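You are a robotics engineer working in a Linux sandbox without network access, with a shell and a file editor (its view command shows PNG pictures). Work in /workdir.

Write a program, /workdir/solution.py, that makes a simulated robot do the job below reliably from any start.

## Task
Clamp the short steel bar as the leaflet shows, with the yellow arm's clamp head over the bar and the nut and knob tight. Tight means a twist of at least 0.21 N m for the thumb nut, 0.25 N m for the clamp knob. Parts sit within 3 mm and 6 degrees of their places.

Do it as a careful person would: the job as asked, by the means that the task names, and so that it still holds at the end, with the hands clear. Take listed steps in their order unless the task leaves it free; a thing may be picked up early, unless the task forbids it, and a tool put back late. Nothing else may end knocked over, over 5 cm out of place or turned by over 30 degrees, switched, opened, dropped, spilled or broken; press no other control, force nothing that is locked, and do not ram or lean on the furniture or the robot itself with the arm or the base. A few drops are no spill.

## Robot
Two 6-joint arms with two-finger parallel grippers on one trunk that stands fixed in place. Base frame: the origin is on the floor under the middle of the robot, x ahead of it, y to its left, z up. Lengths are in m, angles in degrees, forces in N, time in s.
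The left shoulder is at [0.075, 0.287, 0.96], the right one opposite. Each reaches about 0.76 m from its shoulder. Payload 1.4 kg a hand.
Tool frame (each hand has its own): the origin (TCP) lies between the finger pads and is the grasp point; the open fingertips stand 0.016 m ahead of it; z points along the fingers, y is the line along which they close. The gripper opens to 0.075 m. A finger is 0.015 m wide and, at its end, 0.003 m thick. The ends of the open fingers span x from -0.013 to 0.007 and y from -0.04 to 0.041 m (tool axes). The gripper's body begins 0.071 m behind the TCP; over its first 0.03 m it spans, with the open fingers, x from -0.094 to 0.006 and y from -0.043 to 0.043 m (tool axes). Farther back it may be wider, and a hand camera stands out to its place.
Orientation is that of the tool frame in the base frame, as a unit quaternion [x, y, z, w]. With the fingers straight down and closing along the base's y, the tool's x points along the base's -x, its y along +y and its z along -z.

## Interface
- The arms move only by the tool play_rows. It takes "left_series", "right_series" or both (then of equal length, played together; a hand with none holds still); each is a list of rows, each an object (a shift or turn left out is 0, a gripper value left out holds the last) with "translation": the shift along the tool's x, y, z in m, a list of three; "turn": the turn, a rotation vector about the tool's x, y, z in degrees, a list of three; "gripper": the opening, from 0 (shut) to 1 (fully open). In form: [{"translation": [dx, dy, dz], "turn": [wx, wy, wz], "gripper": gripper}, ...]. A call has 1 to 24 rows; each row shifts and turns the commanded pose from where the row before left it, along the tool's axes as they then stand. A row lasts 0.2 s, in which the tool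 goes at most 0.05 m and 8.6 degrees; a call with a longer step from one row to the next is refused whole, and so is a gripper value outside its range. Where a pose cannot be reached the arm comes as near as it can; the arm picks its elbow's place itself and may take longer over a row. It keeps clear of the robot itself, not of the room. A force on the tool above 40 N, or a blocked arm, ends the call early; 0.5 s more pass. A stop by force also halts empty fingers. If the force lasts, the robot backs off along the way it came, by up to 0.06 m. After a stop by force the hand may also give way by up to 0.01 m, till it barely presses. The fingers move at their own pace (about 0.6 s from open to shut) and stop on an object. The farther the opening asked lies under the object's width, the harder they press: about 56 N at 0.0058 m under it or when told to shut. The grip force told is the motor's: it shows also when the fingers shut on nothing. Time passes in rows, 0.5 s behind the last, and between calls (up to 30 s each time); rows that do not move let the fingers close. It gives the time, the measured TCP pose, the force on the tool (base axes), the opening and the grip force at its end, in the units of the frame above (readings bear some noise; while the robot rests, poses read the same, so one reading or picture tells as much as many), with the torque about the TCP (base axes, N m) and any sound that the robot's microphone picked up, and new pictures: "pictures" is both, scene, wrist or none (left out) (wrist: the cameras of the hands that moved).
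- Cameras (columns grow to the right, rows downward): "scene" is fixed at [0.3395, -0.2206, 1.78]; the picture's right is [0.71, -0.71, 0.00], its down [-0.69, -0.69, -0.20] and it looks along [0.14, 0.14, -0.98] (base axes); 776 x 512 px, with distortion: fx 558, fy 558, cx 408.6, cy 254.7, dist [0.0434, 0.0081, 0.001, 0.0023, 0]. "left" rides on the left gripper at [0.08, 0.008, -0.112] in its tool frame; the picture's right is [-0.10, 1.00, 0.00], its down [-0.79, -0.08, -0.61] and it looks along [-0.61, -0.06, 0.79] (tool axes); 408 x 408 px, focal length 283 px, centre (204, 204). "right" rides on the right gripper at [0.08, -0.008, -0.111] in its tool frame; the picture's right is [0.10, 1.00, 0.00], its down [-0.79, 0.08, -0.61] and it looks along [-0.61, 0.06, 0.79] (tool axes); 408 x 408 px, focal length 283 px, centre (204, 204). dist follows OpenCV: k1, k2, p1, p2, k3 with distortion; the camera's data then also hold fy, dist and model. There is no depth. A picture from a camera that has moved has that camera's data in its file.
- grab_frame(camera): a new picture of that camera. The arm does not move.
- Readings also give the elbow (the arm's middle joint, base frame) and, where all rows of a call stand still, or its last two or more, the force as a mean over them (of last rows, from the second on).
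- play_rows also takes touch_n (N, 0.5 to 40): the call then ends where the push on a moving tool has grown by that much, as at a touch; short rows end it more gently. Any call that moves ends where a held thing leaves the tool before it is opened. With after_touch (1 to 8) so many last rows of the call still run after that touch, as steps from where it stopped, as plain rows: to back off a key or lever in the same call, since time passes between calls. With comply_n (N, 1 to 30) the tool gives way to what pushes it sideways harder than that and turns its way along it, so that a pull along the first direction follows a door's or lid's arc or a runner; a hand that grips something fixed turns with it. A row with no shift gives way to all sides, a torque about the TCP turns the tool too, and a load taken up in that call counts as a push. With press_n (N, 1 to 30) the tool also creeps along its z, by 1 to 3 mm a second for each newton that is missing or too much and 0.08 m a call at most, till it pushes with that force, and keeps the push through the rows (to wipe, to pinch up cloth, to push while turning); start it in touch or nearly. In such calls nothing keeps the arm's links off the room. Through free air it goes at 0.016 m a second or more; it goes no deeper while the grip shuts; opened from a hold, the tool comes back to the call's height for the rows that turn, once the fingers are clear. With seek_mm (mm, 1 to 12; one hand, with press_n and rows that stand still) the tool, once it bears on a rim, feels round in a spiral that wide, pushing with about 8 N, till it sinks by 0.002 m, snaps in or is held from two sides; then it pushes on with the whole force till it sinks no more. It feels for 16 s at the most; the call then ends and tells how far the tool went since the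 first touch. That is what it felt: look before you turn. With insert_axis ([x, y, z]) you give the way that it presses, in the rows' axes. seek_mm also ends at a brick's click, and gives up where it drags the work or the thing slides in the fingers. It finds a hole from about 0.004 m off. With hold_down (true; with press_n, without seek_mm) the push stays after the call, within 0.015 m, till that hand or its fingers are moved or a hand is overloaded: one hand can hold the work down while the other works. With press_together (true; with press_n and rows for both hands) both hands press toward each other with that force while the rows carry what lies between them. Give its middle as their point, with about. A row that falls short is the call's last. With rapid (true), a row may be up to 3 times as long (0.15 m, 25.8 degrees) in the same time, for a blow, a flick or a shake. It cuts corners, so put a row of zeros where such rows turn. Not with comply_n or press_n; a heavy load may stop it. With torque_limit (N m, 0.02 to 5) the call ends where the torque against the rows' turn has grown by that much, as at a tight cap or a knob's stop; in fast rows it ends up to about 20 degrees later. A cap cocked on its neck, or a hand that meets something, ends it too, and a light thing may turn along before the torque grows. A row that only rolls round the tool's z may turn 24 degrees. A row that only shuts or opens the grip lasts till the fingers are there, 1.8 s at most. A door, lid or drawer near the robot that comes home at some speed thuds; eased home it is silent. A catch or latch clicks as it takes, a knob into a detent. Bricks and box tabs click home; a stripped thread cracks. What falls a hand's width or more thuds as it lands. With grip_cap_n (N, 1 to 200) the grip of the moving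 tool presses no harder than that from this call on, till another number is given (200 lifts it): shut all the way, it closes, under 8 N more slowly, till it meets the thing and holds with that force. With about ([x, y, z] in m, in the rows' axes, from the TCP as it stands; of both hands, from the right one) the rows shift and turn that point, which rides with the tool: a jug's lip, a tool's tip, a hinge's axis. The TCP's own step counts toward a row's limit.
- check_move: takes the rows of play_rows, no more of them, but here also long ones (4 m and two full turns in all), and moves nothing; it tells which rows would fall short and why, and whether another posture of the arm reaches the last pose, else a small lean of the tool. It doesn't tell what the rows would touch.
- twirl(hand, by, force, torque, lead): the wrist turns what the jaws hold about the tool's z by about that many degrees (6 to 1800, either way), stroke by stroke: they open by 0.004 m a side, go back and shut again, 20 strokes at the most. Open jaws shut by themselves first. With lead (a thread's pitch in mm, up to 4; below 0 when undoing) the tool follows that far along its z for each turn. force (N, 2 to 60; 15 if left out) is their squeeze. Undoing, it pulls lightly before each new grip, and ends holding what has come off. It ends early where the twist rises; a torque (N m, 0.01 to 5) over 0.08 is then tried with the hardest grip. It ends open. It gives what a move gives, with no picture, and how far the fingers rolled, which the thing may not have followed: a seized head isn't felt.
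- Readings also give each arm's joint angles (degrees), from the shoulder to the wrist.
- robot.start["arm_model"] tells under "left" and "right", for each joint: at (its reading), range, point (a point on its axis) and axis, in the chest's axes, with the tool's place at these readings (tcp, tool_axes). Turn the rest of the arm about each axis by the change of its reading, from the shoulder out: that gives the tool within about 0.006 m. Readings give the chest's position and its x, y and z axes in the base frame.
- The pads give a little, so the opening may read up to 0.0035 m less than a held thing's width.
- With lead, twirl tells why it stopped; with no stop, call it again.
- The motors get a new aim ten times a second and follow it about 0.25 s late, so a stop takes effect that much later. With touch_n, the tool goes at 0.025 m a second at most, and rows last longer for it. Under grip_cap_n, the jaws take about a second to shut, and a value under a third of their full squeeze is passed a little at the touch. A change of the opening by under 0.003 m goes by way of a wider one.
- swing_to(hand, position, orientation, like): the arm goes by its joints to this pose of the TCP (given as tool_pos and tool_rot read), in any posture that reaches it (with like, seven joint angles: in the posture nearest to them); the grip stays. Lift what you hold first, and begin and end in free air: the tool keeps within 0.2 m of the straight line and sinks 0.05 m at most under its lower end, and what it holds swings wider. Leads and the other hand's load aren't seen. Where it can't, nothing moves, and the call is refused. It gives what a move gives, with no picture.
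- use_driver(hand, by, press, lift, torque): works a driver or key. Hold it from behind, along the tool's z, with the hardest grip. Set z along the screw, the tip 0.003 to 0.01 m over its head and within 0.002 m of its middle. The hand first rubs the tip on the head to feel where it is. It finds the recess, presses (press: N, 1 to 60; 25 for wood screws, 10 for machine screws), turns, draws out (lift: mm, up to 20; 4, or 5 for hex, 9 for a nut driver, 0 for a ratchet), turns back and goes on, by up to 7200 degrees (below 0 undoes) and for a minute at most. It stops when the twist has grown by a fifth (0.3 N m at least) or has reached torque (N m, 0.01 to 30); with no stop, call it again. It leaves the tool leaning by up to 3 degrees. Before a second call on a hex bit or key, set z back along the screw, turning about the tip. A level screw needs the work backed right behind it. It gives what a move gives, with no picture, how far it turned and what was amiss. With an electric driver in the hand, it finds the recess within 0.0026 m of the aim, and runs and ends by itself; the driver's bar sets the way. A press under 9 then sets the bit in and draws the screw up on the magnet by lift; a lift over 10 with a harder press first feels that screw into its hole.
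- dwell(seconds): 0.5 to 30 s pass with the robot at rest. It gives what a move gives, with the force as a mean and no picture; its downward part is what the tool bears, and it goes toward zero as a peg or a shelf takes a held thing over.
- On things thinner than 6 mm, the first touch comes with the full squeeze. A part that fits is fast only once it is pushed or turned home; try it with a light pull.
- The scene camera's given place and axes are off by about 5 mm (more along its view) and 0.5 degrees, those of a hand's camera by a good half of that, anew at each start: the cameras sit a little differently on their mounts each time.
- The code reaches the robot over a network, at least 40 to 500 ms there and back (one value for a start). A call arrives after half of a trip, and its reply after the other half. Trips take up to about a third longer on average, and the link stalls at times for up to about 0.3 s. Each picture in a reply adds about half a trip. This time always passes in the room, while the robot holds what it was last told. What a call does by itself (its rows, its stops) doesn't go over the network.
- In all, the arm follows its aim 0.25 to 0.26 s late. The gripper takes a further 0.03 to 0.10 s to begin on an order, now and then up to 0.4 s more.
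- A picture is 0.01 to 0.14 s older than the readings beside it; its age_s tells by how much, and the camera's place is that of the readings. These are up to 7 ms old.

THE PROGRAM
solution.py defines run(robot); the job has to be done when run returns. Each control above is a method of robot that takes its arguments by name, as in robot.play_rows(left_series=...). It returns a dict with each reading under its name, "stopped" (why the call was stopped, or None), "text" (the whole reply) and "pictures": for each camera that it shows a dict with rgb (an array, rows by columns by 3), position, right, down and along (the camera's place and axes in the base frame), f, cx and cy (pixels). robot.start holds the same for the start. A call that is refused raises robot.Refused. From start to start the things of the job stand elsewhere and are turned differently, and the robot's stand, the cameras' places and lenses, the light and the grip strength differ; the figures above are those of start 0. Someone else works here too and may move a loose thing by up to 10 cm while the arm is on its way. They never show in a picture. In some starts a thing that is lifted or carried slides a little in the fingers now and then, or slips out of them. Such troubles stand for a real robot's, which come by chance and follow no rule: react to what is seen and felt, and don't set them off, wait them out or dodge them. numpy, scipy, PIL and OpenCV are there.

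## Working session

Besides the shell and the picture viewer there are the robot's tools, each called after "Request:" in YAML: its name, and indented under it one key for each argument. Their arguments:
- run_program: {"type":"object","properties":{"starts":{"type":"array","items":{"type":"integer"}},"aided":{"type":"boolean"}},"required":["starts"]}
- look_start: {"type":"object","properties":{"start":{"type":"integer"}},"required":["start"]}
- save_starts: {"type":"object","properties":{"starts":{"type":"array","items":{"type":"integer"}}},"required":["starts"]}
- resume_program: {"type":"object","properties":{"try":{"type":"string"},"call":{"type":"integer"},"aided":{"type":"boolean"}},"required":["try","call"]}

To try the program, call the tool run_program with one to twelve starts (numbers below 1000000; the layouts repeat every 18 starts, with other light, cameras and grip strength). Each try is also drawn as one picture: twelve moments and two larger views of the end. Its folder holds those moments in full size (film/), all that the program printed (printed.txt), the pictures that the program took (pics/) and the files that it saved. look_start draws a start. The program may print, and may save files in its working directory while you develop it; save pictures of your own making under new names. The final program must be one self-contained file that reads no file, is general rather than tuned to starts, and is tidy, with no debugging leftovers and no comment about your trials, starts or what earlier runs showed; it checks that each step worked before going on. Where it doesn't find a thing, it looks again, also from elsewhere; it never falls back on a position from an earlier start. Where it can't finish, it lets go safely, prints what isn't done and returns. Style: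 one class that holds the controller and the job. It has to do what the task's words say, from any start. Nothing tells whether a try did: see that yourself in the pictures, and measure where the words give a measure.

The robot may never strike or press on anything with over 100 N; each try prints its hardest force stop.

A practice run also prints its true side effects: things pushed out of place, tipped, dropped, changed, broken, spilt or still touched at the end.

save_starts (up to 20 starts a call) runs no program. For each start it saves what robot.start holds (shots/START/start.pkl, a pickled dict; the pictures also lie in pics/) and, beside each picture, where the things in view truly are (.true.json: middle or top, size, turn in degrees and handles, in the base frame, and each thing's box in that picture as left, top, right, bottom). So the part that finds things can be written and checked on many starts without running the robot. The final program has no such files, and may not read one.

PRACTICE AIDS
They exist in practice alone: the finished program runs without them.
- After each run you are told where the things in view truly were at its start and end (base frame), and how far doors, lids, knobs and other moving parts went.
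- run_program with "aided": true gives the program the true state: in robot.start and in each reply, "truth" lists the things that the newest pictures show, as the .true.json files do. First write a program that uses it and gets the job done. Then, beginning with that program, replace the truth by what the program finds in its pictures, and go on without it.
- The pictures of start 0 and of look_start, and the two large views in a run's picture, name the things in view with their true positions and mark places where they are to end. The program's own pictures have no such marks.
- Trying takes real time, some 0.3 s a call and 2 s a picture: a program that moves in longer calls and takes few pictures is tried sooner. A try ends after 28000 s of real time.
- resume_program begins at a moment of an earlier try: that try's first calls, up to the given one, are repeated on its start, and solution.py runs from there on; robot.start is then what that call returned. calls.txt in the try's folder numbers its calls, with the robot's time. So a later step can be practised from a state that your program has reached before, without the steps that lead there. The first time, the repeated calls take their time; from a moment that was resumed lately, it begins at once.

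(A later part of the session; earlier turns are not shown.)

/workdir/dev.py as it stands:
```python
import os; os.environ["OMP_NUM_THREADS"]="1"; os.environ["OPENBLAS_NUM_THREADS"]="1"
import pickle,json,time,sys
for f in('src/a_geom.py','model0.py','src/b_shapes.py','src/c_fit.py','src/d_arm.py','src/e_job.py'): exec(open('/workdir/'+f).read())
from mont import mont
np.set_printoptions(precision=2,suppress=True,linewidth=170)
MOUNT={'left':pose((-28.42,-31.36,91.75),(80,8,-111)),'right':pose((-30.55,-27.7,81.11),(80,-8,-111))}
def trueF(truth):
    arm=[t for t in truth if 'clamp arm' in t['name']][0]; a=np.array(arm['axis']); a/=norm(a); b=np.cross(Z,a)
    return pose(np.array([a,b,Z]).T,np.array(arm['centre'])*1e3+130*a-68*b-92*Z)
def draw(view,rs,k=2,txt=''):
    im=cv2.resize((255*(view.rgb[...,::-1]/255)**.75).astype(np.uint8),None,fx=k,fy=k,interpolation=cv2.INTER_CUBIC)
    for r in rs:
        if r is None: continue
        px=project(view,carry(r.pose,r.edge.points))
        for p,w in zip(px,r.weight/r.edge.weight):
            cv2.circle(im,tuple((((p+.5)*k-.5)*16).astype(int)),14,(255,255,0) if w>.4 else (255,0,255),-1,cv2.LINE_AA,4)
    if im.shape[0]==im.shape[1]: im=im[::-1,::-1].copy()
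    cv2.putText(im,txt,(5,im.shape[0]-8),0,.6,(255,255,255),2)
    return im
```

```bash
cd /workdir; cat src/e_job.py
```

```text
# ---------------------------------------------------------------- the controller and the job

BENCH_HEIGHT = 740
HOVER = 45
# What an arm's readings may be off by: joint zeros, sag, backlash, its base, its camera's mount, and the rest.
ARM_DOUBT = [[1.6] * 6, [0, 0.25, 0.25, 0.25, 0.15, 0], [0.06] + [0.04] * 5, [0.4] * 3 + [3] * 3,
             [0.25] * 3 + [2, 2, 3.2], [0.15] * 3 + [0.7] * 3]
BACKLASH = np.array([-0.12, 0, 0, 0, 0, 0])
FRICTION = np.array([0.4, 1.1, 1.1, 0.5, 0.3, 0.5])
EXACT = spread(0.02, 0.05)


class Trouble(Exception):
    """A step that did not work out."""


class BarClamp:
    def __init__(self, robot):
        self.robot = robot
        self.fixture = shift(z=BENCH_HEIGHT)
        self.errors = np.zeros((13, 6))
        self.doubt = np.diag(np.ravel([[0.1, 0.1, 10, 60, 60, 15]] + 2 * ARM_DOUBT) ** 2 + 1e-8)
        self.hands = [self.new_hand("left", 1, 1), self.new_hand("right", -1, 7)]
        self.take(robot.start)
        self.frame = []
        self.carriage = None
        kinds = part_kinds()
        self.parts = [Record(name=name, kind=kinds[name], pose=None, seated=False) for name in ["vee block", *kinds]]

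    def new_hand(self, name, side, row):
        start = self.robot.start
        points = 1000 * (np.array(start["arm_model"][name]["point"]) + start["chest position"])
        shoulder, tool = shift(*points[0, :2], points[1, 2]), self.told_tool(start, name)
        angles = angles_for(inv(shoulder) @ tool)
        return Record(name=name, side=side, row=row, shoulder=shoulder, angles=angles, aim=angles, lash=np.zeros(6),
                      mount=inv(tool) @ view_of(start["pictures"][name]).told, view=None, held=None, parked=False)

    def part(self, name):
        return next(p for p in self.parts if p.name == name)

    # ------------------------------------------------------------ where the hands truly are

    @staticmethod
    def told_tool(reply, name):
        return pose(Rotation.from_quat(reply[name + "_tool_rot"]).as_matrix(), 1000 * np.array(reply[name + "_tool_pos"]))

    def take(self, reply):
        """Takes in a reply; what was learnt of an arm's passing error fades as the arm moves."""
        self.reply = reply
        for hand in self.hands:
            picture = reply["pictures"].get(hand.name)
            hand.view = picture and view_of(picture)
            tool = hand.view.told @ inv(hand.mount) if picture else self.told_tool(reply, hand.name)
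            angles = angles_for(inv(hand.shoulder) @ tool)
            moved, hand.angles = angles - hand.angles, angles
            hand.lash = np.clip(hand.lash + moved / 0.15, -1, 1)
            hand.opening = 1000 * reply[hand.name + "_width"]
            keep, passing = np.exp(-norm(moved) / 30 - 0.03 * (norm(moved) > 0.2)), 6 * (hand.row + 5) + np.arange(6)
            self.errors[hand.row + 5] *= keep
            self.doubt[passing] *= keep
            self.doubt[:, passing] *= keep
            self.doubt[passing, passing] += (1 - keep ** 2) * np.square(ARM_DOUBT[5])
        return reply

    def shoulder(self, hand):
        return inv(twisted(self.fixture, self.errors[0])) @ twisted(hand.shoulder, self.errors[hand.row + 3])

    def misreading(self, hand, angles):
        zeros, sag, lash = self.errors[hand.row:hand.row + 3]
        chain = frames(angles)
        lever = [np.cross(joint[:3, :3] @ axis, chain[-1, :3, 3] - joint[:3, 3])[2] for joint, axis in zip(chain, AXES)]
        return zeros + sag * lever / 500 + (lash + BACKLASH) * hand.lash

    def tool(self, hand, angles=None):
        """The true pose of a hand's tool in the fixture's frame."""
        angles = hand.angles if angles is None else angles
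        return twisted(self.shoulder(hand) @ frames(angles + self.misreading(hand, angles))[-1], self.errors[hand.row + 5])

    def mount(self, hand):
        return twisted(hand.mount, self.errors[hand.row + 4])

    def camera(self, hand):
        return self.tool(hand) @ self.mount(hand)

    def angles(self, hand, tool):
        """The readings at which the tool truly has this pose."""
        true = angles_for(inv(self.shoulder(hand)) @ twisted(tool, -self.errors[hand.row + 5]))
        return np.clip(true - self.misreading(hand, true), *RANGES.T)

    def sensitivity(self, hand, where):
        """How a body's pose, as the hand's camera sees it, changes with each of the errors."""
        seen, H = inv(self.camera(hand)) @ where, np.zeros((6, self.errors.size))
        for i in np.r_[0:6, 6 * hand.row:6 * hand.row + 36]:
            self.errors.flat[i] += 0.01
            H[:, i] = twist_between(seen, inv(self.camera(hand)) @ where) / 0.01
            self.errors.flat[i] -= 0.01
        return H

    def learn(self, hand, found, where, leeway=EXACT):
        """A Kalman step from a fitted body that is known to stand at `where`, give or take `leeway`."""
        before = self.errors.copy()
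        for _ in range(2):
            H = self.sensitivity(hand, where)
            gain = self.doubt @ H.T @ found.info @ inv(np.eye(6) + (H @ self.doubt @ H.T + leeway) @ found.info)
            miss = twist_between(inv(self.camera(hand)) @ where, found.pose) + H @ (self.errors - before).ravel()
            self.errors = before + (gain @ miss).reshape(before.shape)
        self.doubt = self.doubt - gain @ H @ self.doubt
        self.doubt = (self.doubt + self.doubt.T) / 2

    # ------------------------------------------------------------ seeing

    def bodies(self, but=None):
        """All that stands on the bench, as (solids, pose) pairs."""
        every = [(self.frame, np.eye(4))] + [(p.kind.solids, p.pose) for p in self.parts if p.pose is not None]
        every += [(CARRIAGE, self.carriage)] if self.carriage is not None else []
        return [(solids, T) for solids, T in every if but is None or solids is not but[0] or T is not but[1]]

    def own_bodies(self, hand, load=True):
        """The hand and its load, in its camera's axes."""
        own = [(finger_solids(hand.opening, "hand", 0.8) + PALM, inv(self.mount(hand)))]
        return own + ([(hand.held.part.kind.solids, hand.held.seen)] if hand.held and load else [])

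    def surroundings(self, hand, but=None, load=True):
        back = inv(self.camera(hand))
        return [(solids, back @ T) for solids, T in self.bodies(but)] + self.own_bodies(hand, load)

    def view(self, hand):
        if hand.view is None:
            self.take(self.robot.grab_frame(camera=hand.name))
        return hand.view

    def masks(self, hand):
        view = self.view(hand)
        if not hasattr(view, "masks"):
            hidden = silhouette(view, self.own_bodies(hand), 3)
            view.masks = {name: mask & ~hidden for name, mask in colour_masks(view).items()} | {"any": ~hidden}
        return view.masks

    def sight(self, hand, solids, where, leeway, search=0, instead=None):
        """Fits a body that stands near `where` to the hand's picture."""
        view, H, camera = self.view(hand), self.sensitivity(hand, where), self.camera(hand)
        others = self.surroundings(hand, instead or (solids, where))
        return fit(view, solids, inv(camera) @ where, H @ self.doubt @ H.T + leeway, others, camera[2, :3], search)

    def sight_fingers(self, hand):
        """Learns how the camera sits on its mount from where the fingers show."""
        rows = 6 * (hand.row + 4) + np.arange(6)
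        mount = self.mount(hand)
        H = -adjoint(mount) @ np.eye(self.errors.size)[rows]
        doubt = H @ self.doubt @ H.T + spread(0.2, 0.7)
        shield = [([box((-100, 14), (-90, 90), (-105, -52), "hand", 200)], inv(mount))]
        found = fit(self.view(hand), finger_solids(hand.opening, "finger"), inv(mount), doubt, shield,
                    self.camera(hand)[2, :3], 3)
        if found and found.share > 0.15:
            gain = self.doubt @ H.T @ found.info @ inv(np.eye(6) + doubt @ found.info)
            self.errors += (gain @ twist_between(inv(mount), found.pose)).reshape(-1, 6)
            self.doubt = self.doubt - gain @ H @ self.doubt

    def sight_fixture(self, hand):
        """Puts the hand's place right by the fixture, if enough of that is in view."""
        where = np.eye(4)
        for search in (0, 5):
            view, H, camera = self.view(hand), self.sensitivity(hand, where), self.camera(hand)
            found = fit(view, self.frame, inv(camera), H @ self.doubt @ H.T + spread(0.1, 0.5),
                        self.surroundings(hand)[1:], camera[2, :3], search)
            if found is None or found.edge.weight.sum() < 50:
                return False
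            if found.share > (0.33 if search else 0.45) and found.matched > 30:
                self.learn(hand, found, where)
                return True
        return False

    def find_fixture(self):
        solids = FIXTURE + carriage_solids(PARKED)
        for hand in self.hands:
            self.sight_fingers(hand)
        turns = [(hand, None) for hand in self.hands] + [(hand, swing * hand.side) for swing in (-30, 5, -55, 35)
                                                         for hand in self.hands]
        for hand, swing in turns:
            if swing is not None:
                self.travel(hand, self.tool(hand, np.array([swing, 5, 62, 93, 0, 0])), opening=75, least=280)
            view, camera = self.view(hand), self.camera(hand)
            score, guess = guess_fixture(view, self.masks(hand), camera)
            found = score > 12 and fit(view, solids, inv(camera) @ guess, spread(3, (10, 10, 14), shift(-60, 60, 70)),
                                       self.own_bodies(hand), camera[2, :3], 6)
            if found and found.share > 0.42 and found.matched > 120:
                where = camera @ found.pose
                self.fixture = self.fixture @ pose(Z * heading(where[:3, 0]), (*where[:2, 3], 0))
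                self.frame = solids
                return self.learn(hand, found, np.eye(4))
        raise Trouble("the fixture was not found")

    @staticmethod
    def leeway(part, where, turn, move):
        """How far a part that lies on a level face may be off."""
        rise = 4 if part.name == "steel bar" else 0.3
        spin = 0.01 if part.kind.round and abs(where[2, 2]) > 0.9 else turn
        return spread((0.3, 0.3, spin), (move, move, rise), pose(where[:3, :3].T, part.kind.middle))

    def levelled(self, hand, part, where, found):
        """The pose `where`, slid and turned on its level to where a fit has found the part."""
        seen, middle = self.camera(hand) @ found.pose, part.kind.middle
        result = pose(Z * heading((seen @ inv(where))[:3, 0])) @ where
        axes = 3 if part.name == "steel bar" else 2
        result[:axes, 3] += (carry(seen, middle) - carry(result, middle))[:axes]
        return result

    def coverage(self, hand, part, seen):
        """Which pixels a part should fill, and the share of them that show its colour."""
        view, masks = self.view(hand), self.masks(hand)
        rows, columns = np.nonzero(silhouette(view, [(part.kind.solids[:1 if part.name == "index pin" else 9], seen)]))
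        pick = slice(None, None, 1 + len(rows) // 300)
        rays = rays_through(view, np.c_[columns, rows][pick])
        clear = cast([(part.kind.solids, seen)], rays)[0] < cast(self.surroundings(hand, (part.kind.solids, part.pose)), rays)[0]
        clear &= masks["any"][rows, columns][pick]
        return Record(rows=rows, columns=columns, clear=clear.mean() if len(rows) else 0,
                      share=masks[part.kind.colour][rows, columns][pick][clear].mean() if clear.any() else 0)

    def try_pose(self, hand, part, where, turn, move, search):
        """Fits a part near a pose; gives the fit if both its edges and its colour agree."""
        found = self.sight(hand, part.kind.solids, where, self.leeway(part, where, turn, move), search,
                           (part.kind.solids, part.pose))
        if found is None or found.share < 0.3 or found.matched < 5:
            return None
        found.cover, found.where = self.coverage(hand, part, found.pose), self.levelled(hand, part, where, found)
        return found if found.cover.share > 0.6 and found.cover.clear > 0.25 else None

    def accept(self, hand, part, found):
        self.learn(hand, found, found.where, self.leeway(part, found.where, 20, 20))
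        part.pose = self.levelled(hand, part, found.where, found)

    def track(self, hand, part, move=4):
        """Looks whether a part is still where it was, and puts its place right."""
        found = self.try_pose(hand, part, part.pose, 4, move, 3)
        if found:
            self.accept(hand, part, found)
        return bool(found)

    @staticmethod
    def floor(point):
        return PLATE_TOP if -190 < point[0] < 90 and abs(point[1]) < 135 else 0

    def spot(self, hand, part):
        """Searches the hand's picture for a part, by patches of its colour."""
        view, masks, camera, kind = self.view(hand), self.masks(hand), self.camera(hand), part.kind
        holder = self.part("holder").pose
        if part.name in ("index pin", "ram") and holder is not None:
            for x in (-30, 30):
                seat = holder @ shift(x, 0, 2 if part.name == "index pin" else 0)
                taken = any(p.pose is not None and norm(p.pose[:2, 3] - seat[:2, 3]) < 10 for p in self.parts)
                found = not taken and self.try_pose(hand, part, seat, 0, 1.5, 0)
                if found:
                    return self.accept(hand, part, found)
        known = self.surroundings(hand)
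        mask = masks[kind.colour] & ~silhouette(view, [([s for s in solids if s.colour != "plate"], T) for solids, T in known], 2)
        if kind.colour == "steel":
            mask &= masks["bright"] | ~silhouette(view, known[:1], 4)
        mask = cv2.morphologyEx(mask.astype(np.uint8), cv2.MORPH_OPEN, np.ones((3, 3)))
        _, labels, stats, centres = cv2.connectedComponentsWithStats(mask)
        sides, best = np.sort(kind.size), None
        for label in 1 + np.argsort(-stats[1:, 4])[:12]:
            point = on_level(view, camera, centres[label:label + 1], sides[0] / 2)[0]
            point = on_level(view, camera, centres[label:label + 1], sides[0] / 2 + self.floor(point))[0]
            area = stats[label, 4] * (carry(inv(camera), point)[2] / view.f) ** 2
            if not (0.3 * sides[0] * sides[1] < area < 2.2 * sides[1] * sides[2] and abs(point[0] + 50) < 510
                    and -260 < point[1] < 300):
                continue
            for rest in kind.rests:
                for yaw in self.headings(kind, rest):
                    where = pose(Z * yaw) @ rest
                    where[:3, 3] += (*(point - carry(where, kind.middle))[:2], self.floor(point))
                    found = self.try_pose(hand, part, where, 12, 5, 0)
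                    if found:
                        filled = (labels[found.cover.rows, found.cover.columns] == label).sum() / stats[label, 4]
                        found.score = found.share + found.cover.share + filled - 0.15 * (rest is not kind.rests[0])
< truncated 59 characters >best.score if best else 1.95):
                            best = found
                if best and best.score > 2.35:
                    return self.accept(hand, part, best)
        if best:
            self.accept(hand, part, best)

    @staticmethod
    def headings(kind, rest):
        upright = abs(rest[2, 2]) > 0.9
        return [0] if kind.round and upright else range(0, 180 if upright else 360, 20)

    def scan(self, hand):
        """Looks over the whole picture: the fixture, loose parts that have been moved, and those still missing."""
        self.sight_fixture(hand)
        for part in self.parts:
            if part.pose is not None and not part.seated:
                cover = self.coverage(hand, part, inv(self.camera(hand)) @ part.pose)
                if cover.clear > 0.6 and len(cover.rows) > 150 and cover.share < 0.35 and not self.track(hand, part, 8):
                    part.pose = None
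        held = [h.held.part for h in self.hands if h.held]
        for part in reversed(self.parts):
            if part.pose is None and not any(part is p for p in held):
                self.spot(hand, part)

    def look_at(self, point, distance, hands=None, skip=0):
        """Brings a camera to where it sees a point from above, clear of the fingers, and scans the picture."""
        ray = pose(Y * -18)[:3, 2]
        options = []
        for hand in hands or self.hands:
            swing = heading(point - self.shoulder(hand)[:3, 3])
            tools = np.array([pose(Z * (swing + turn), point) @ pose(Y * (180 - lean)) @ pose(at=-distance * ray - hand.mount[:3, 3])
                              for turn in range(-60, 61, 20) for lean in range(-20, 60, 10)])
            costs = self.costs(hand, tools, 75, margin=25) + 0.5 * hand.parked
            options += [(cost, hand, tool) for cost, tool in zip(costs, tools) if cost < np.inf]
        if options:
            _, hand, tool = sorted(options, key=lambda o: o[0])[min(skip, len(options) - 1)]
            self.travel(hand, tool, opening=75)
            self.scan(hand)
            return hand

    def search(self, parts, near=None):
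        """Looks round the bench, nearest places first, till the parts are found."""
        places = [np.array([x, y, 0]) for y in (0, -110, 120) for x in (-310, 200, -60)]
        if near is not None:
            places = [near] + sorted(places, key=lambda p: norm(p - near))
        for distance, skip in ((340, 0), (270, 6)):
            for place in places:
                if all(p.pose is not None for p in parts):
                    return
                self.look_at(place, distance, skip=skip)
        missing = [p.name for p in parts if p.pose is None]
        if missing:
            raise Trouble("not found: " + ", ".join(missing))

    # ------------------------------------------------------------ planning

    def obstacles(self, hand, but=None):
        robot = inv(twisted(self.fixture, self.errors[0]))
        other = next(h for h in self.hands if h is not hand)
        return self.bodies(but) + [(BENCH, np.eye(4)), (TRUNK, robot)] + [(HAND, self.tool(other))] * other.parked

    def gaps(self, hand, tools, opening, but=None, load=None):
        """For each tool pose, how much room the hand and its load have."""
        balls = hand_balls(opening)
        if load is not None:
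            balls = np.vstack([balls, np.c_[load, np.zeros(len(load))]])
        points = carry(tools, balls[:, :3])
        gaps = room(points, self.obstacles(hand, but)) - balls[:, 3]
        if but is not None:
            gaps = np.minimum(gaps, np.where(balls[:, 3] > 20, room(points, [but]) - balls[:, 3], 60))
        behind = (145 + 0.5 * points[..., 2] - points[..., 1]) * 0.9 - balls[:, 3]
        behind = np.where((points[..., 2] < 300) & (np.abs(points[..., 0] + 120) < 360), behind, 60)
        return gaps.min(1), behind.min(1)

    def costs(self, hand, tools, opening, but=None, rises=(0,), margin=0):
        """How awkward each tool pose is for a hand; infinite where it is out of reach or has no room."""
        costs = 4 * (1 + tools[:, 2, 2]) + 3 * tools[:, 2, 1] ** 2
        for rise in rises:
            angles = angles_for(inv(self.shoulder(hand)) @ shift(z=rise) @ tools) - self.errors[hand.row]
            slack = np.minimum(angles - RANGES[:, 0] - (0, 0, 14, 0, 0, 0), RANGES[:, 1] - angles)
            strain = (np.exp(-np.maximum(slack, 0) / (5, 5, 16, 4, 10, 10)) * (2, 2, 4, 1, 2, 1.5)).sum(1)
            costs += np.where(slack.min(1) > 0, (strain + 0.3 * (angles[:, 5] / 90) ** 2) / len(rises), np.inf)
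            able = np.flatnonzero(costs < np.inf)
            if len(able):
                gaps, behind = self.gaps(hand, shift(z=rise) @ tools[able], opening, but)
                costs[able] += np.where(gaps > margin - 1, np.exp(-(gaps - margin) / 4) * 0.5, np.inf)
                costs[able] += np.maximum(15 + margin - behind, 0) / 10
        return costs

    def grasps(self, hand, part, where, slack, rises=(0, HOVER)):
        """For each way of holding a part that lies at `where`: the least cost, and the part's turn that has it."""
        kind, costs = part.kind, np.zeros((len(part.kind.grips), len(part.kind.turns)))
        for width in {g.width for g in kind.grips}:
            index = [i for i, g in enumerate(kind.grips) if g.width == width]
            tools = (where @ kind.turns)[None] @ np.array([kind.grips[i].tool for i in index])[:, None]
            costs[index] = self.costs(hand, tools.reshape(-1, 4, 4), width + slack, (kind.solids, where), rises).reshape(len(index), -1)
        return costs.min(1), costs.argmin(1)

    def plan(self, part, goal):
        """The next move of a part: straight to its goal, or to a place from where it can be taken there."""
        rest, part.pose = part.pose, None
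        try:
            here = [self.grasps(hand, part, rest, 22) for hand in self.hands]
            there = [self.grasps(hand, part, goal, 10) for hand in self.hands]
            ends = [(goal, there, 0)]
            if min((a[0] + 1.5 * b[0]).min() for a, b in zip(here, there)) > 1.5 * min(b[0].min() for b in there) + 5:
                for x, y in STAGING:
                    for yaw in [0] if part.kind.round else range(0, 180, 30):
                        where = pose(Z * yaw, (x, y, self.floor((x, y))))
                        if part.name != "index pin" and room(carry(where, part.kind.corners) + 30 * Z * 0, self.bodies()[1:]).min() > 25:
                            between = [self.grasps(hand, part, where, 22) for hand in self.hands]
                            ends.append((where, between, 3 + min((a[0] + 1.5 * b[0]).min() for a, b in zip(between, there))))
        finally:
            part.pose = rest
        moves = []
        for where, ending, later in ends:
            for hand, start, end in zip(self.hands, here, ending):
                costs = start[0] + end[0] * (1.5 if where is goal else 0.5) + later
                i = costs.argmin()
                moves.append(Record(cost=costs[i], hand=hand, grip=part.kind.grips[i], turn=part.kind.turns[start[1][i]],
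                                    target=where @ part.kind.turns[end[1][i]], direct=where is goal))
        move = min(moves, key=lambda m: m.cost)
        if move.cost == np.inf:
            raise Trouble(f"no hand can take the {part.name} to its place")
        return move

    # ------------------------------------------------------------ moving

    def play(self, hand, path, opening=None, picture=False, **options):
        """Sends the arm's aim through a list of joint angles, one to a row."""
        poses = [frames(angles)[-1] for angles in [hand.aim, *path]]
        rows = [rows_between(A, B) for A, B in zip(poses, poses[1:])] + [{}] * picture
        if opening is not None:
            rows[0]["gripper"] = float(np.clip(opening / 75, 0, 1))
        hand.aim, hand.parked = path[-1], False
        for i in range(0, len(rows), 24):
            self.take(self.robot.play_rows(**{hand.name + "_series": rows[i:i + 24]}, **options,
                                           pictures="wrist" if picture and i + 24 >= len(rows) else "none"))
            if self.reply["stopped"]:
                self.anchor(hand)
                return False
        return True

    def anchor(self, hand):
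        """Sets the arm's aim to where the arm is, after a call that has left the aim unknown."""
        T = hand.shoulder @ frames(hand.angles)[-1]
        hand.aim = hand.angles
        self.take(self.robot.swing_to(hand=hand.name, position=(T[:3, 3] / 1000).tolist(),
                                      orientation=Rotation.from_matrix(T[:3, :3]).as_quat().tolist()))

    def glide(self, hand, stops, pace, **options):
        """Moves through joint angles at so many mm a row at the most, easing in and out."""
        path = [hand.aim]
        for stop in stops:
            path += list(np.linspace(path[-1], stop, 2 + int(np.abs(stop - path[-1]).max() / 3))[1:])
        poses = [frames(angles)[-1] for angles in path]
        steps = np.array([twist_between(A, B) for A, B in zip(poses, poses[1:])])
        way = np.r_[0, np.cumsum(np.maximum(norm(steps[:, 3:], axis=1) / pace, norm(steps[:, :3], axis=1) / 7.5) + 1e-9)]
        count = int(way[-1] + 2) if way[-1] > 1 else 1
        speeds = np.minimum(1, np.minimum(np.arange(count) + 1, count - np.arange(count)) / 2)
        marks = np.cumsum(speeds) / speeds.sum() * way[-1]
        return self.play(hand, list(np.array([np.interp(marks, way, joint) for joint in np.array(path).T]).T), **options)

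    def line(self, hand, start, end):
        """Joint angles along a straight way of the tool."""
        twist = twist_between(start, end)
        count = 1 + int(max(norm(twist[3:]) / 20, norm(twist[:3]) / 5))
        return [self.angles(hand, twisted(start, twist * (i + 1) / count)) for i in range(count)]

    def slide(self, hand, tool, pace=12, **options):
        return self.glide(hand, self.line(hand, self.tool(hand), tool), pace, **options)

    def travel(self, hand, tool, opening=None, least=0):
        """Takes a hand up, over all that is in the way, and down to a pose; the other hand makes way first."""
        for other in self.hands:
            if other is not hand and not other.parked and not hand.parked == "parking":
                self.park(other)
        start, width = self.tool(hand), max(hand.opening, opening or 0)
        load = carry(self.mount(hand) @ hand.held.seen, hand.held.part.kind.corners) if hand.held else None
        ways = []
        for height in range(least, 381, 20):
            first, second = (shift(z=max(0, height - T[2, 3])) @ T for T in (start, tool))
            up, down = self.line(hand, start, first), self.line(hand, tool, second)
            across = np.linspace(up[-1], down[-1], 2 + int(np.abs(up[-1] - down[-1]).max() / 3))
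            gap = min(g.min() for g in self.gaps(hand, np.array([self.tool(hand, a) for a in across]), width, load=load))
            ways.append((min(gap, 22), -height, up + down[::-1] + [self.angles(hand, tool)]))
            if gap >= 22:
                break
        return self.glide(hand, max(ways, key=lambda w: w[:2])[2], 30 if hand.held else 42, opening=opening, picture=True)

    def park(self, hand):
        hand.parked = "parking"
        self.travel(hand, self.tool(hand, np.array([25 * hand.side, -5, 85, 93, 0, 0])), least=0 if self.frame else 280)
        hand.parked = True

    def settle(self, hand, tool, level=0.7, upright=1.5, tries=8, **options):
        """Coaxes the sticky joints to a pose with a faint tremor, to within so many mm on the level and upright."""
        push = np.zeros(6)
        for attempt in range(tries + 1):
            now = self.tool(hand)
            off = now[:3, 3] - tool[:3, 3]
            if norm(off[:2]) < level and abs(off[2]) < upright and norm(twist_between(now, tool)[:3]) < 1.2:
                return True
            if attempt < tries:
                miss = self.angles(hand, tool) - hand.angles
                lead = hand.angles + miss + np.clip(0.4 * miss, -FRICTION, FRICTION) + push
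                push = np.clip(push + 0.35 * miss * (attempt > 0), -1.5 * FRICTION, 1.5 * FRICTION)
                if not self.play(hand, [lead + 0.3 * FRICTION, lead - 0.2 * FRICTION, lead], **options):
                    break
        return False

    def jaws(self, hand, opening, **options):
        self.take(self.robot.play_rows(**{hand.name + "_series": [{"gripper": float(np.clip(opening / 75, 0, 1))}]},
                                       pictures="none", **options))

    # ------------------------------------------------------------ picking

    def sight_load(self, hand):
        """Finds how the held part lies in the fingers; False if it is no longer there."""
        held, view = hand.held, self.view(hand)
        if abs(hand.opening - held.width + 1.5) > 4:
            return False
        for scale, search in ((1, 0), (4, 5)):
            leeway = spread((1, 4 * scale, 1), (2 * scale, 0.6, 2 * scale), inv(self.mount(hand) @ held.seen) @ pose(at=PAD))
            found = fit(view, held.part.kind.solids, held.seen, leeway, self.surroundings(hand, load=False),
                        self.camera(hand)[2, :3], search)
            if found and found.share > (0.25 if search else 0.42):
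                held.seen = found.pose
                break
        return True

    def pick(self, part, move):
        """Takes a part up as planned; False if it is not where it was, or does not stay in the fingers."""
        hand, opening = move.hand, move.grip.width + 22
        planned = part.pose @ move.turn @ move.grip.tool
        self.travel(hand, shift(z=HOVER) @ planned, opening)
        self.scan(hand)
        for height in (HOVER, 14, 0):
            if height < HOVER:
                self.slide(hand, shift(z=height + 3) @ tool)
                self.settle(hand, shift(z=height) @ tool, 2.5 if height else 1.2, 3 if height else 1.5)
                self.sight_fixture(hand)
            if part.pose is None or not self.track(hand, part, 6 if height == HOVER else 2):
                part.pose = None
            tool = None if part.pose is None else part.pose @ move.turn @ move.grip.tool
            if tool is None or norm(tool[:3, 3] - planned[:3, 3]) > 20 or norm(twist_between(tool, planned)[:3]) > 15:
                self.slide(hand, shift(z=HOVER - height) @ self.tool(hand))
                return False
        self.settle(hand, tool, 1.5, 1.5, tries=4)
        grasp = inv(self.tool(hand)) @ part.pose
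        self.jaws(hand, 0)
        grasp[1, 3] -= carry(grasp @ move.turn, move.grip.point)[1]
        hand.held = Record(part=part, width=move.grip.width, seen=inv(self.mount(hand)) @ grasp @ move.turn)
        part.pose = None
        self.slide(hand, shift(z=HOVER) @ self.tool(hand), picture=True)
        return self.sight_load(hand)
```

```bash
cd /workdir; ls start0/pics v pics | head -80; ls runs; cat model0.py | head -60; cat lay.py; cat mont.py; cat crop.py
```

```text
pics:

start0/pics:
000_left.json
000_left.png
000_right.json
000_right.png
000_scene.json
000_scene.png

v:
004_start24.png
004_start6.png
a.png
b.png
c.png
left.png
right.png
002_start6
003_start6
004_start24
004_start6
005_start6
006_start6
007_start6
008_start24
008_start6
009_start24
010_start24
EDGE_NOISE=1.0
COLOURS = {"": (70, 85, 64), "plate": (95, 88, 73), "red": (138, 38, 20), "yellow": (175, 150, 8),
           "white": (175, 160, 135), "dark": (42, 40, 36), "steel": (140, 135, 113), "wood": (122, 88, 50),
           "blue": (30, 60, 100), "orange": (185, 70, 20), "brass": (150, 110, 30), "cherry": (170, 43, 26),
           "hand": (45, 43, 40), "finger": (45, 43, 40), "label": (48, 45, 41), "hole": (45, 28, 12)}
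G=dict(pl=-188,pr=88,pf=-135,pb=131,pz=10,
  bl=-172,br=71,bf=-116,bb=69,bw=8,bh=5,
  ll=-141.5,lr=-58,lf=-115,lb=-96,
  k1=-38,k2=38,ki=23.3,kj=13.3,ko=27.5,kp=17.5,kz=13.5,
  dv=-78,dr=4,dz=22,sv=-110,sr=4,sz=50,
  gl=-186,gr=86,gf=97,gb=127,gz0=77,gz1=107,pw=26,
  w0=24,w1=27,hr=4.5,hv=112,
  cu=-134,cw=23,cf=88,cb=136,cz0=68,cz1=118,aw=12,az0=80,az1=104,er=20,ez0=70,ez1=106,ev=0,tr=12,tz=118,ti=8,
  hu=150,hv0=-6,wl=130,wr=231,wf=-21,wb=11,wz=30,pu=151,pv=-5,prr=11,pz1=52,ru=211,rr=7,rz=72,
  bu=-248,bv=5,bz=20)
def fixture(g,car=True):
    g=Record(**g); S=[box((g.pl,g.pr),(g.pf,g.pb),(0,g.pz),'plate',4)]
    for u in(g.bl,g.br):
        for v in(g.bf,g.bb):
            S+=[turned([(g.bw,g.pz-1),(g.bw,g.pz+1)],'white',(u,v),facets=16)]
            a=np.radians(np.arange(6)*60+g.ba); S+=[solid([(u+g.bx*np.cos(t),v+g.bx*np.sin(t),z) for t in a for z in(g.pz,g.pz+g.bh)],'dark')]
    S+=[box((g.ll,g.lr),(g.lf,g.lb),(g.pz-1,g.pz+.1),'label')]
    for v in(g.k1,g.k2):
        for s in(-1,1):
            S+=[box((s*g.ki,s*g.ko),(v-g.kp,v+g.kp),(g.pz-1,g.kz),'plate'),box((-g.ko,g.ko),(v+s*g.kj,v+s*g.kp),(g.pz-1,g.kz),'plate')]
    S+=[turned([(g.dr,g.pz-1),(g.dr,g.dz-1),(g.dr-1,g.dz)],'steel',(0,g.dv),facets=16),turned([(g.sr,g.pz-1),(g.sr,g.sz-1),(g.sr-1,g.sz)],'steel',(0,g.sv),facets=16)]
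    S+=[box((g.gl,g.gr),(g.gf,g.gb),(g.gz0,g.gz1),'red',4),box((g.gl,g.gl+g.pw),(g.gf,g.gb),(g.pz-1,g.gz0+1),'red',4),box((g.gr-g.pw,g.gr),(g.gf,g.gb),(g.pz-1,g.gz0+1),'red',4)]
    for s in(-1,1): S+=[box((s*g.w0,s*g.w1),(g.gf-.2,g.gb+.2),(g.gz0+1,g.gz1+.2),'white')]
    S+=[disc(g.hr,g.gz1,'hole',(0,g.hv))]
    u=g.cu
    S+=[box((u-g.cw,u+g.cw),(g.cf,g.cb),(g.cz0,g.cz1),'yellow'),disc(g.hr,g.cz1,'hole',(u,g.hv)),box((u-g.aw,u+g.aw),(10,100),(g.az0,g.az1),'yellow'),
        turned([(g.er,g.ez0),(g.er,g.ez1)],'yellow',(u,g.ev),facets=32),turned([(g.tr,g.ez1-1),(g.tr,g.tz-1.5),(g.tr-1.5,g.tz)],'steel',(u,g.ev)),disc(g.ti,g.tz,'hole',(u,g.ev))]
    S+=[box((g.wl,g.wr),(g.wf,g.wb),(0,g.wz),'wood'),turned([(g.prr,g.wz),(g.prr,g.pz1-2),(g.prr-2,g.pz1)],'cherry',(g.pu,g.pv)),turned([(g.rr,0),(g.rr,g.rz-1.5),(g.rr-1.5,g.rz)],'steel',(g.ru,g.pv))]
    S+=[turned([(12.5,g.bv-60),(12.5,g.bv+60)],'steel',(g.bu,g.bz),lying=True)]
    return S
def handmask(w):
    S=[box((-100,9),(-70,70),(-105,-62),'hand',99)]
    for s in(-1,1):
        S.append(solid([(x,s*(w/2+y),z) for z,x0,x1,t in((20,-10,8,6),(-60,-56,11,26)) for x in(x0,x1) for y in(-3,t)],'hand',99))
    return S
G=dict(pl=-190,pr=90,pf=-135,pb=135,pz=12,bl=-172.5,br=72.5,bf=-117.5,bb=70,bw=8.3,bh=5.6,ba=40,bx=6.7,ll=-142.6,lr=-57.7,lf=-115.3,lb=-95.4,
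 k1=-38,k2=38,ki=23.15,kj=13.15,ko=27.8,kp=17.7,kz=16.4,dv=-78,dr=3.5,dz=26,sv=-110,sr=3.85,sz=47,gl=-190,gr=90,gf=100.1,gb=130.3,gz0=78.6,gz1=104,pw=29.7,
 w0=24.3,w1=27.9,hr=4.5,hv=115.2,cu=-130.2,cw=23.9,cf=91.5,cb=139,cz0=71,cz1=116.2,aw=11.4,az0=79.5,az1=101.4,er=19.8,ez0=72.8,ez1=104.5,ev=0,tr=11.85,tz=116.8,ti=8.4,
 wl=135.3,wr=235,wf=-16,wb=16,wz=32,pu=155,pv=0,prr=10.7,pz1=51.8,ru=215,rr=7,rz=72,bu=-245,bv=10,bz=20.5)
import json,pickle,numpy as np,sys
for s in range(18):
    d=pickle.load(open(f'shots/{s}/start.pkl','rb'))
    th={}
    for c in ['scene','left','right']:
        for t in json.load(open(f'shots/{s}/pics/000_{c}.true.json'))['things']:
            th[(t['name'],tuple(t['centre']))]=t
    p=d['pictures']['scene']
    print(s,'cam',p['position'],p['f'],p['rgb'].shape,'L',d['left_tool_pos'],'R',d['right_tool_pos'],d['pictures']['left']['f'],d['pictures']['left']['rgb'].shape)
    arm=[t for t in th.values() if 'arm' in t['name']]
    if not arm: print('noarm',[k for k in th]); continue
    arm=arm[0]; a=np.array(arm['axis'][:2]); a/=np.linalg.norm(a); b=np.array([-a[1],a[0]]); ang=np.degrees(np.arctan2(a[1],a[0]))
    o=np.array(arm['centre'][:2])
    print('   arm',arm['centre'],'ang %.0f'%ang,arm['shut_open'],arm['now'],' | '.join('%s %.0f,%.0f y%.0f'%(t['name'].split()[-1],1e3*(np.array(t['centre'][:2])-o)@a,1e3*(np.array(t['centre'][:2])-o)@b,t['yaw']-ang) for t in sorted(th.values(),key=lambda t:t['name']) if t is not arm and 'yaw' in t))
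import sys,cv2,numpy as np
def mont(files,cols,out,scale=1.0):
    ims=[cv2.imread(f) if isinstance(f,str) else f for f in files]
    ims=[cv2.resize(i,None,fx=scale,fy=scale,interpolation=cv2.INTER_CUBIC if scale>1 else cv2.INTER_AREA) for i in ims]
    h=max(i.shape[0] for i in ims); w=max(i.shape[1] for i in ims)
    rows=(len(ims)+cols-1)//cols
    M=np.zeros((rows*h,cols*w,3),np.uint8)
    for k,i in enumerate(ims):
        M[(k//cols)*h:(k//cols)*h+i.shape[0],(k%cols)*w:(k%cols)*w+i.shape[1]]=i
    cv2.imwrite(out,M)
if __name__=="__main__":
    mont(sys.argv[4:],int(sys.argv[2]),sys.argv[1],float(sys.argv[3]))
import cv2,pickle,numpy as np
from mont import mont
def crop(im,x,y,r,size=400,gamma=0.7):
    k=size/(2*r)
    o=cv2.warpAffine(im,np.array([[k,0,size/2-k*x],[0,k,size/2-k*y]]),(size,size),flags=cv2.INTER_CUBIC)
    return (255*(o/255.)**gamma).astype(np.uint8)
```

View /workdir/start0/pics/000_scene.png

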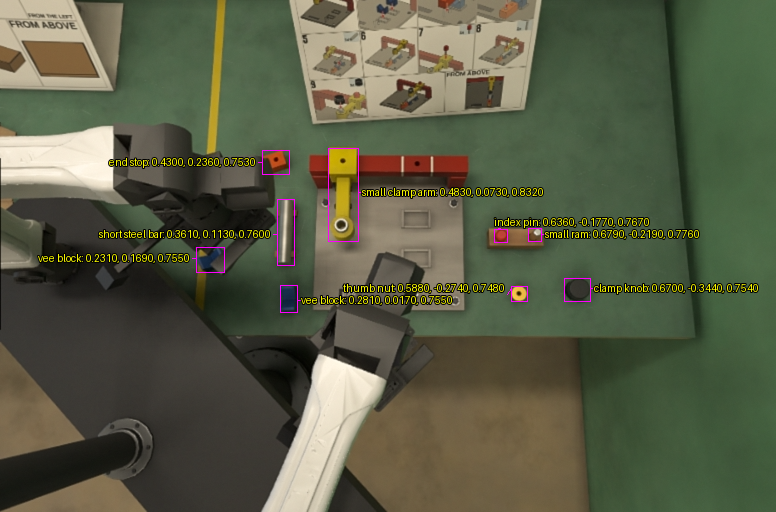

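```bash
cd /workdir; python3 - <<'E'
import json,pickle
d=json.load(open('shots/0/pics/000_scene.true.json'))
for k,v in d.items():
    if k!='things': print(k,v)
for t in d['things']: print(t)
s=pickle.load(open('shots/0/start.pkl','rb'))
print(s.keys()); print(s['arm_model']['left']); print({k:(v if k!='rgb' else v.shape) for k,v in s['pictures']['left'].items()})
E
ls runs/010_start24; head -c 1500 runs/010_start24/calls.txt; cat solution.py | head -50; sed -n 290,300p src/e_job.py
```

```text
time_s 0.0
{'name': 'vee block', 'centre': [0.281, 0.017, 0.755], 'size': [0.045, 0.025, 0.03], 'yaw': 48.0, 'tilt': 0, 'foot_top_z': [0.74, 0.77], 'box': [280, 285, 297, 312]}
{'name': 'vee block', 'centre': [0.231, 0.169, 0.755], 'size': [0.045, 0.025, 0.03], 'yaw': -17.0, 'tilt': 0, 'foot_top_z': [0.74, 0.77], 'box': [196, 247, 224, 272]}
{'name': 'end stop', 'centre': [0.43, 0.236, 0.753], 'size': [0.028, 0.064, 0.026], 'yaw': -115.0, 'tilt': 0, 'foot_top_z': [0.74, 0.766], 'box': [262, 150, 289, 174]}
{'name': 'short steel bar', 'centre': [0.361, 0.113, 0.76], 'size': [0.025, 0.12, 0.025], 'yaw': -45.0, 'tilt': 4, 'foot_top_z': [0.747, 0.774], 'box': [277, 199, 294, 265]}
{'name': 'index pin', 'centre': [0.636, -0.177, 0.767], 'size': [0.022, 0.022, 0.05], 'yaw': -45.0, 'tilt': 0, 'foot_top_z': [0.742, 0.792], 'box': [494, 229, 507, 242]}
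{'name': 'small ram', 'centre': [0.679, -0.219, 0.776], 'size': [0.014, 0.014, 0.072], 'yaw': -45.0, 'tilt': 0, 'foot_top_z': [0.74, 0.812], 'box': [528, 228, 541, 241]}
{'name': 'thumb nut', 'centre': [0.588, -0.274, 0.748], 'size': [0.028, 0.028, 0.015], 'yaw': -10.0, 'tilt': 0, 'foot_top_z': [0.74, 0.755], 'box': [511, 286, 527, 301]}
{'name': 'clamp knob', 'centre': [0.67, -0.344, 0.754], 'size': [0.04, 0.04, 0.028], 'yaw': -77.0, 'tilt': 0, 'foot_top_z': [0.74, 0.769], 'box': [564, 278, 590, 301]}
{'name': 'small clamp arm', 'centre': [0.483, 0.073, 0.832], 'handles': [[0.474, 0.064, 0.832]], 'moves': 'slides', 'axis': [0.71, -0.71, 0.0], 'now': 0.0, 'shut_open': [0.0, 0.164], 'box': [328, 148, 358, 241]}
dict_keys(['stopped', 'text', 'clock', 'left_tool_pos', 'left_tool_rot', 'left_wrist_force', 'left_moment', 'left_width', 'left_grip_force', 'left_joint angles', 'left_elbow', 'right_tool_pos', 'right_tool_rot', 'right_wrist_force', 'right_moment', 'right_width', 'right_grip_force', 'right_joint angles', 'right_elbow', 'chest position', 'chest axes', 'pictures', 'arm_model'])
{'at': [41.07, 10.62, 0.0, 87.85, 81.21, 89.64, 40.87], 'range': [[-148.0, 173.0], [-88.0, 118.0], [0.0, 0.0], [2.0, 175.0], [-88.0, 88.0], [2.0, 178.0], [-118.0, 118.0]], 'point': [[0.06, 0.3, -0.0409], [0.0751, 0.2868, 0.0], [0.0751, 0.2868, 0.0], [0.1117, 0.2549, 0.2595], [0.3011, 0.0899, 0.2827], [0.3312, 0.0637, 0.2089], [0.3014, 0.0893, 0.1734]], 'axis': [[0.0, 0.0, -1.0], [0.657, 0.7539, 0.0], [0.0, 0.0, 0.0], [0.657, 0.7539, 0.0], [0.657, 0.7539, 0.0], [0.7539, -0.657, 0.0055], [0.0, 0.0083, 1.0]], 'slides': [False, False, False, False, False, False, False], 'tcp': [0.2574, 0.0884, 0.0424], 'tool_axes': [[-1.0, 0.0035, -0.0001], [0.0035, 1.0, -0.0083], [0.0, -0.0083, -1.0]]}
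{'position': array([0.1785, 0.0972, 1.1134]), 'right': array([ 0.1007,  0.9949, -0.0093]), 'down': array([ 0.7869, -0.0739,  0.6126]), 'along': array([ 0.6087, -0.0689, -0.7903]), 'f': 282.9, 'cx': 204.0, 'cy': 204.0, 'age_s': 0.102, 'rgb': (408, 408, 3)}
calls.txt
film
film.png
log.pkl
out.txt
pics
printed.txt
solution.py
1 1.2 s swing_to
2 2.6 s play_rows
3 4.0 s play_rows
4 5.3 s play_rows
5 6.7 s play_rows
6 8.1 s play_rows
7 9.5 s play_rows
8 10.9 s play_rows
9 12.3 s play_rows
10 13.7 s play_rows
11 15.1 s play_rows
12 16.4 s play_rows
13 17.8 s play_rows
14 19.2 s play_rows
15 20.6 s play_rows
16 22.0 s play_rows
17 23.4 s play_rows
18 24.8 s play_rows
19 26.2 s play_rows
20 27.6 s play_rows
21 28.9 s play_rows
22 30.3 s play_rows
23 31.7 s play_rows
24 33.1 s play_rows
25 34.5 s play_rows
26 35.9 s play_rows
27 37.3 s play_rows
28 38.7 s play_rows
29 40.0 s play_rows
30 40.9 s swing_to
31 42.2 s play_rows
32 43.6 s play_rows
33 45.0 s play_rows
34 46.4 s play_rows
35 47.8 s play_rows
36 49.2 s play_rows
37 50.6 s play_rows
38 52.0 s play_rows
39 53.3 s play_rows
40 54.7 s play_rows
41 56.1 s play_rows
42 57.5 s play_rows
43 58.9 s play_rows
44 60.3 s play_rows
45 61.7 s play_rows
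46 63.1 s play_rows
47 64.7 s play_rows
48 66.0 s play_rows
49 67.4 s play_rows
50 68.8 s play_rows
51 70.2 s play_rows
52 71.6 s play_rows
53 73.0 s play_rows
54 74.4 s play_rows
55 75.8 s play_rows
56 77.2 s play_rows
57 78.5 s play_rows
58 79.9 s play_rows
59 80.7 s swing_to
60 82.2 s play_rows
61 83.6 s play_rows
62 85.0 s play_rows
63 86.4 s play_rows
64 88.0 s play_rows
65 89.4 s play_rows
66 90.7 s play_rows
67 92.1 s play_rows
68 93.5 s play_rows
69 94.9 s play_rows
70 96.4 s play_rows
71 97.8 s play_rows
72 99.3 s play_rows
73 100.8 s play_rows
74 102.1 s play_rows
75 103.5 s play_rows
76 105.0 s play_import sys; sys.path.insert(0,'/workdir')
from dev import *
def run(robot):
    sys.stdout=open('out.txt','w')
    h='right'; B=shift(60,-300,960); log=[]
    def told(r): return inv(B)@pose(Rotation.from_quat(r[h+'_tool_rot']).as_matrix(),np.array(r[h+'_tool_pos'])*1e3)
    def swing(q):
        T=B@frames(q)[-1]; return robot.swing_to(hand=h,position=(T[:3,3]/1e3).tolist(),orientation=Rotation.from_matrix(T[:3,:3]).as_quat().tolist())
    rng=np.random.default_rng(0); band=np.array([.4,1.1,1.1,.5,.3,.5])
    for q0,n,amp,kp,ki in(([-15,40,66,60,0,0],4,.1,1.5,.4),([-15,40,66,60,0,0],4,.5,1.2,.4),([-15,40,66,60,0,0],4,1.,.9,.3),([-15,40,66,60,0,0],2,.5,1.5,.4)):
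        q0=np.array(q0,float); r=swing(q0); cmd=q0.copy(); q=angles_for(told(r)); print(q0,n,amp,kp,ki)
        for k in range(4):
            T=shift(*rng.uniform(-5,5,3))@frames(q0)[-1]; qt=angles_for(T); s=''; I=0
            for i in range(7):
                d=qt-q; new=q+kp*d+I; I=I+ki*d*(i>0)
                seq=[cmd]+[new+amp*band*(-1)**j for j in range(n-1)]+[new]
                r=robot.play_rows(right_series=[rows_between(frames(a)[-1],frames(b)[-1]) for a,b in zip(seq,seq[1:])],pictures='none'); 
                q2=angles_for(told(r)); log.append(dict(n=n,amp=amp,q=q,q2=q2,cmd0=cmd,cmd=new,j=r[h+'_joint angles'],F=r[h+'_wrist_force'],M=r[h+'_moment'])); cmd=new; q=q2
                s+='%4.1f %4.1f %4.1f |'%tuple(told(r)[:3,3]-T[:3,3])
            print(s,q-qt)
    pickle.dump(log,open('log.pkl','wb')); sys.stdout.close(); sys.stdout=sys.__stdout__
        self.sight_fixture(hand)
        for part in self.parts:
            if part.pose is not None and not part.seated:
                cover = self.coverage(hand, part, inv(self.camera(hand)) @ part.pose)
                if cover.clear > 0.6 and len(cover.rows) > 150 and cover.share < 0.35 and not self.track(hand, part, 8):
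                    part.pose = None
        held = [h.held.part for h in self.hands if h.held]
        for part in reversed(self.parts):
            if part.pose is None and not any(part is p for p in held):
                self.spot(hand, part)
```

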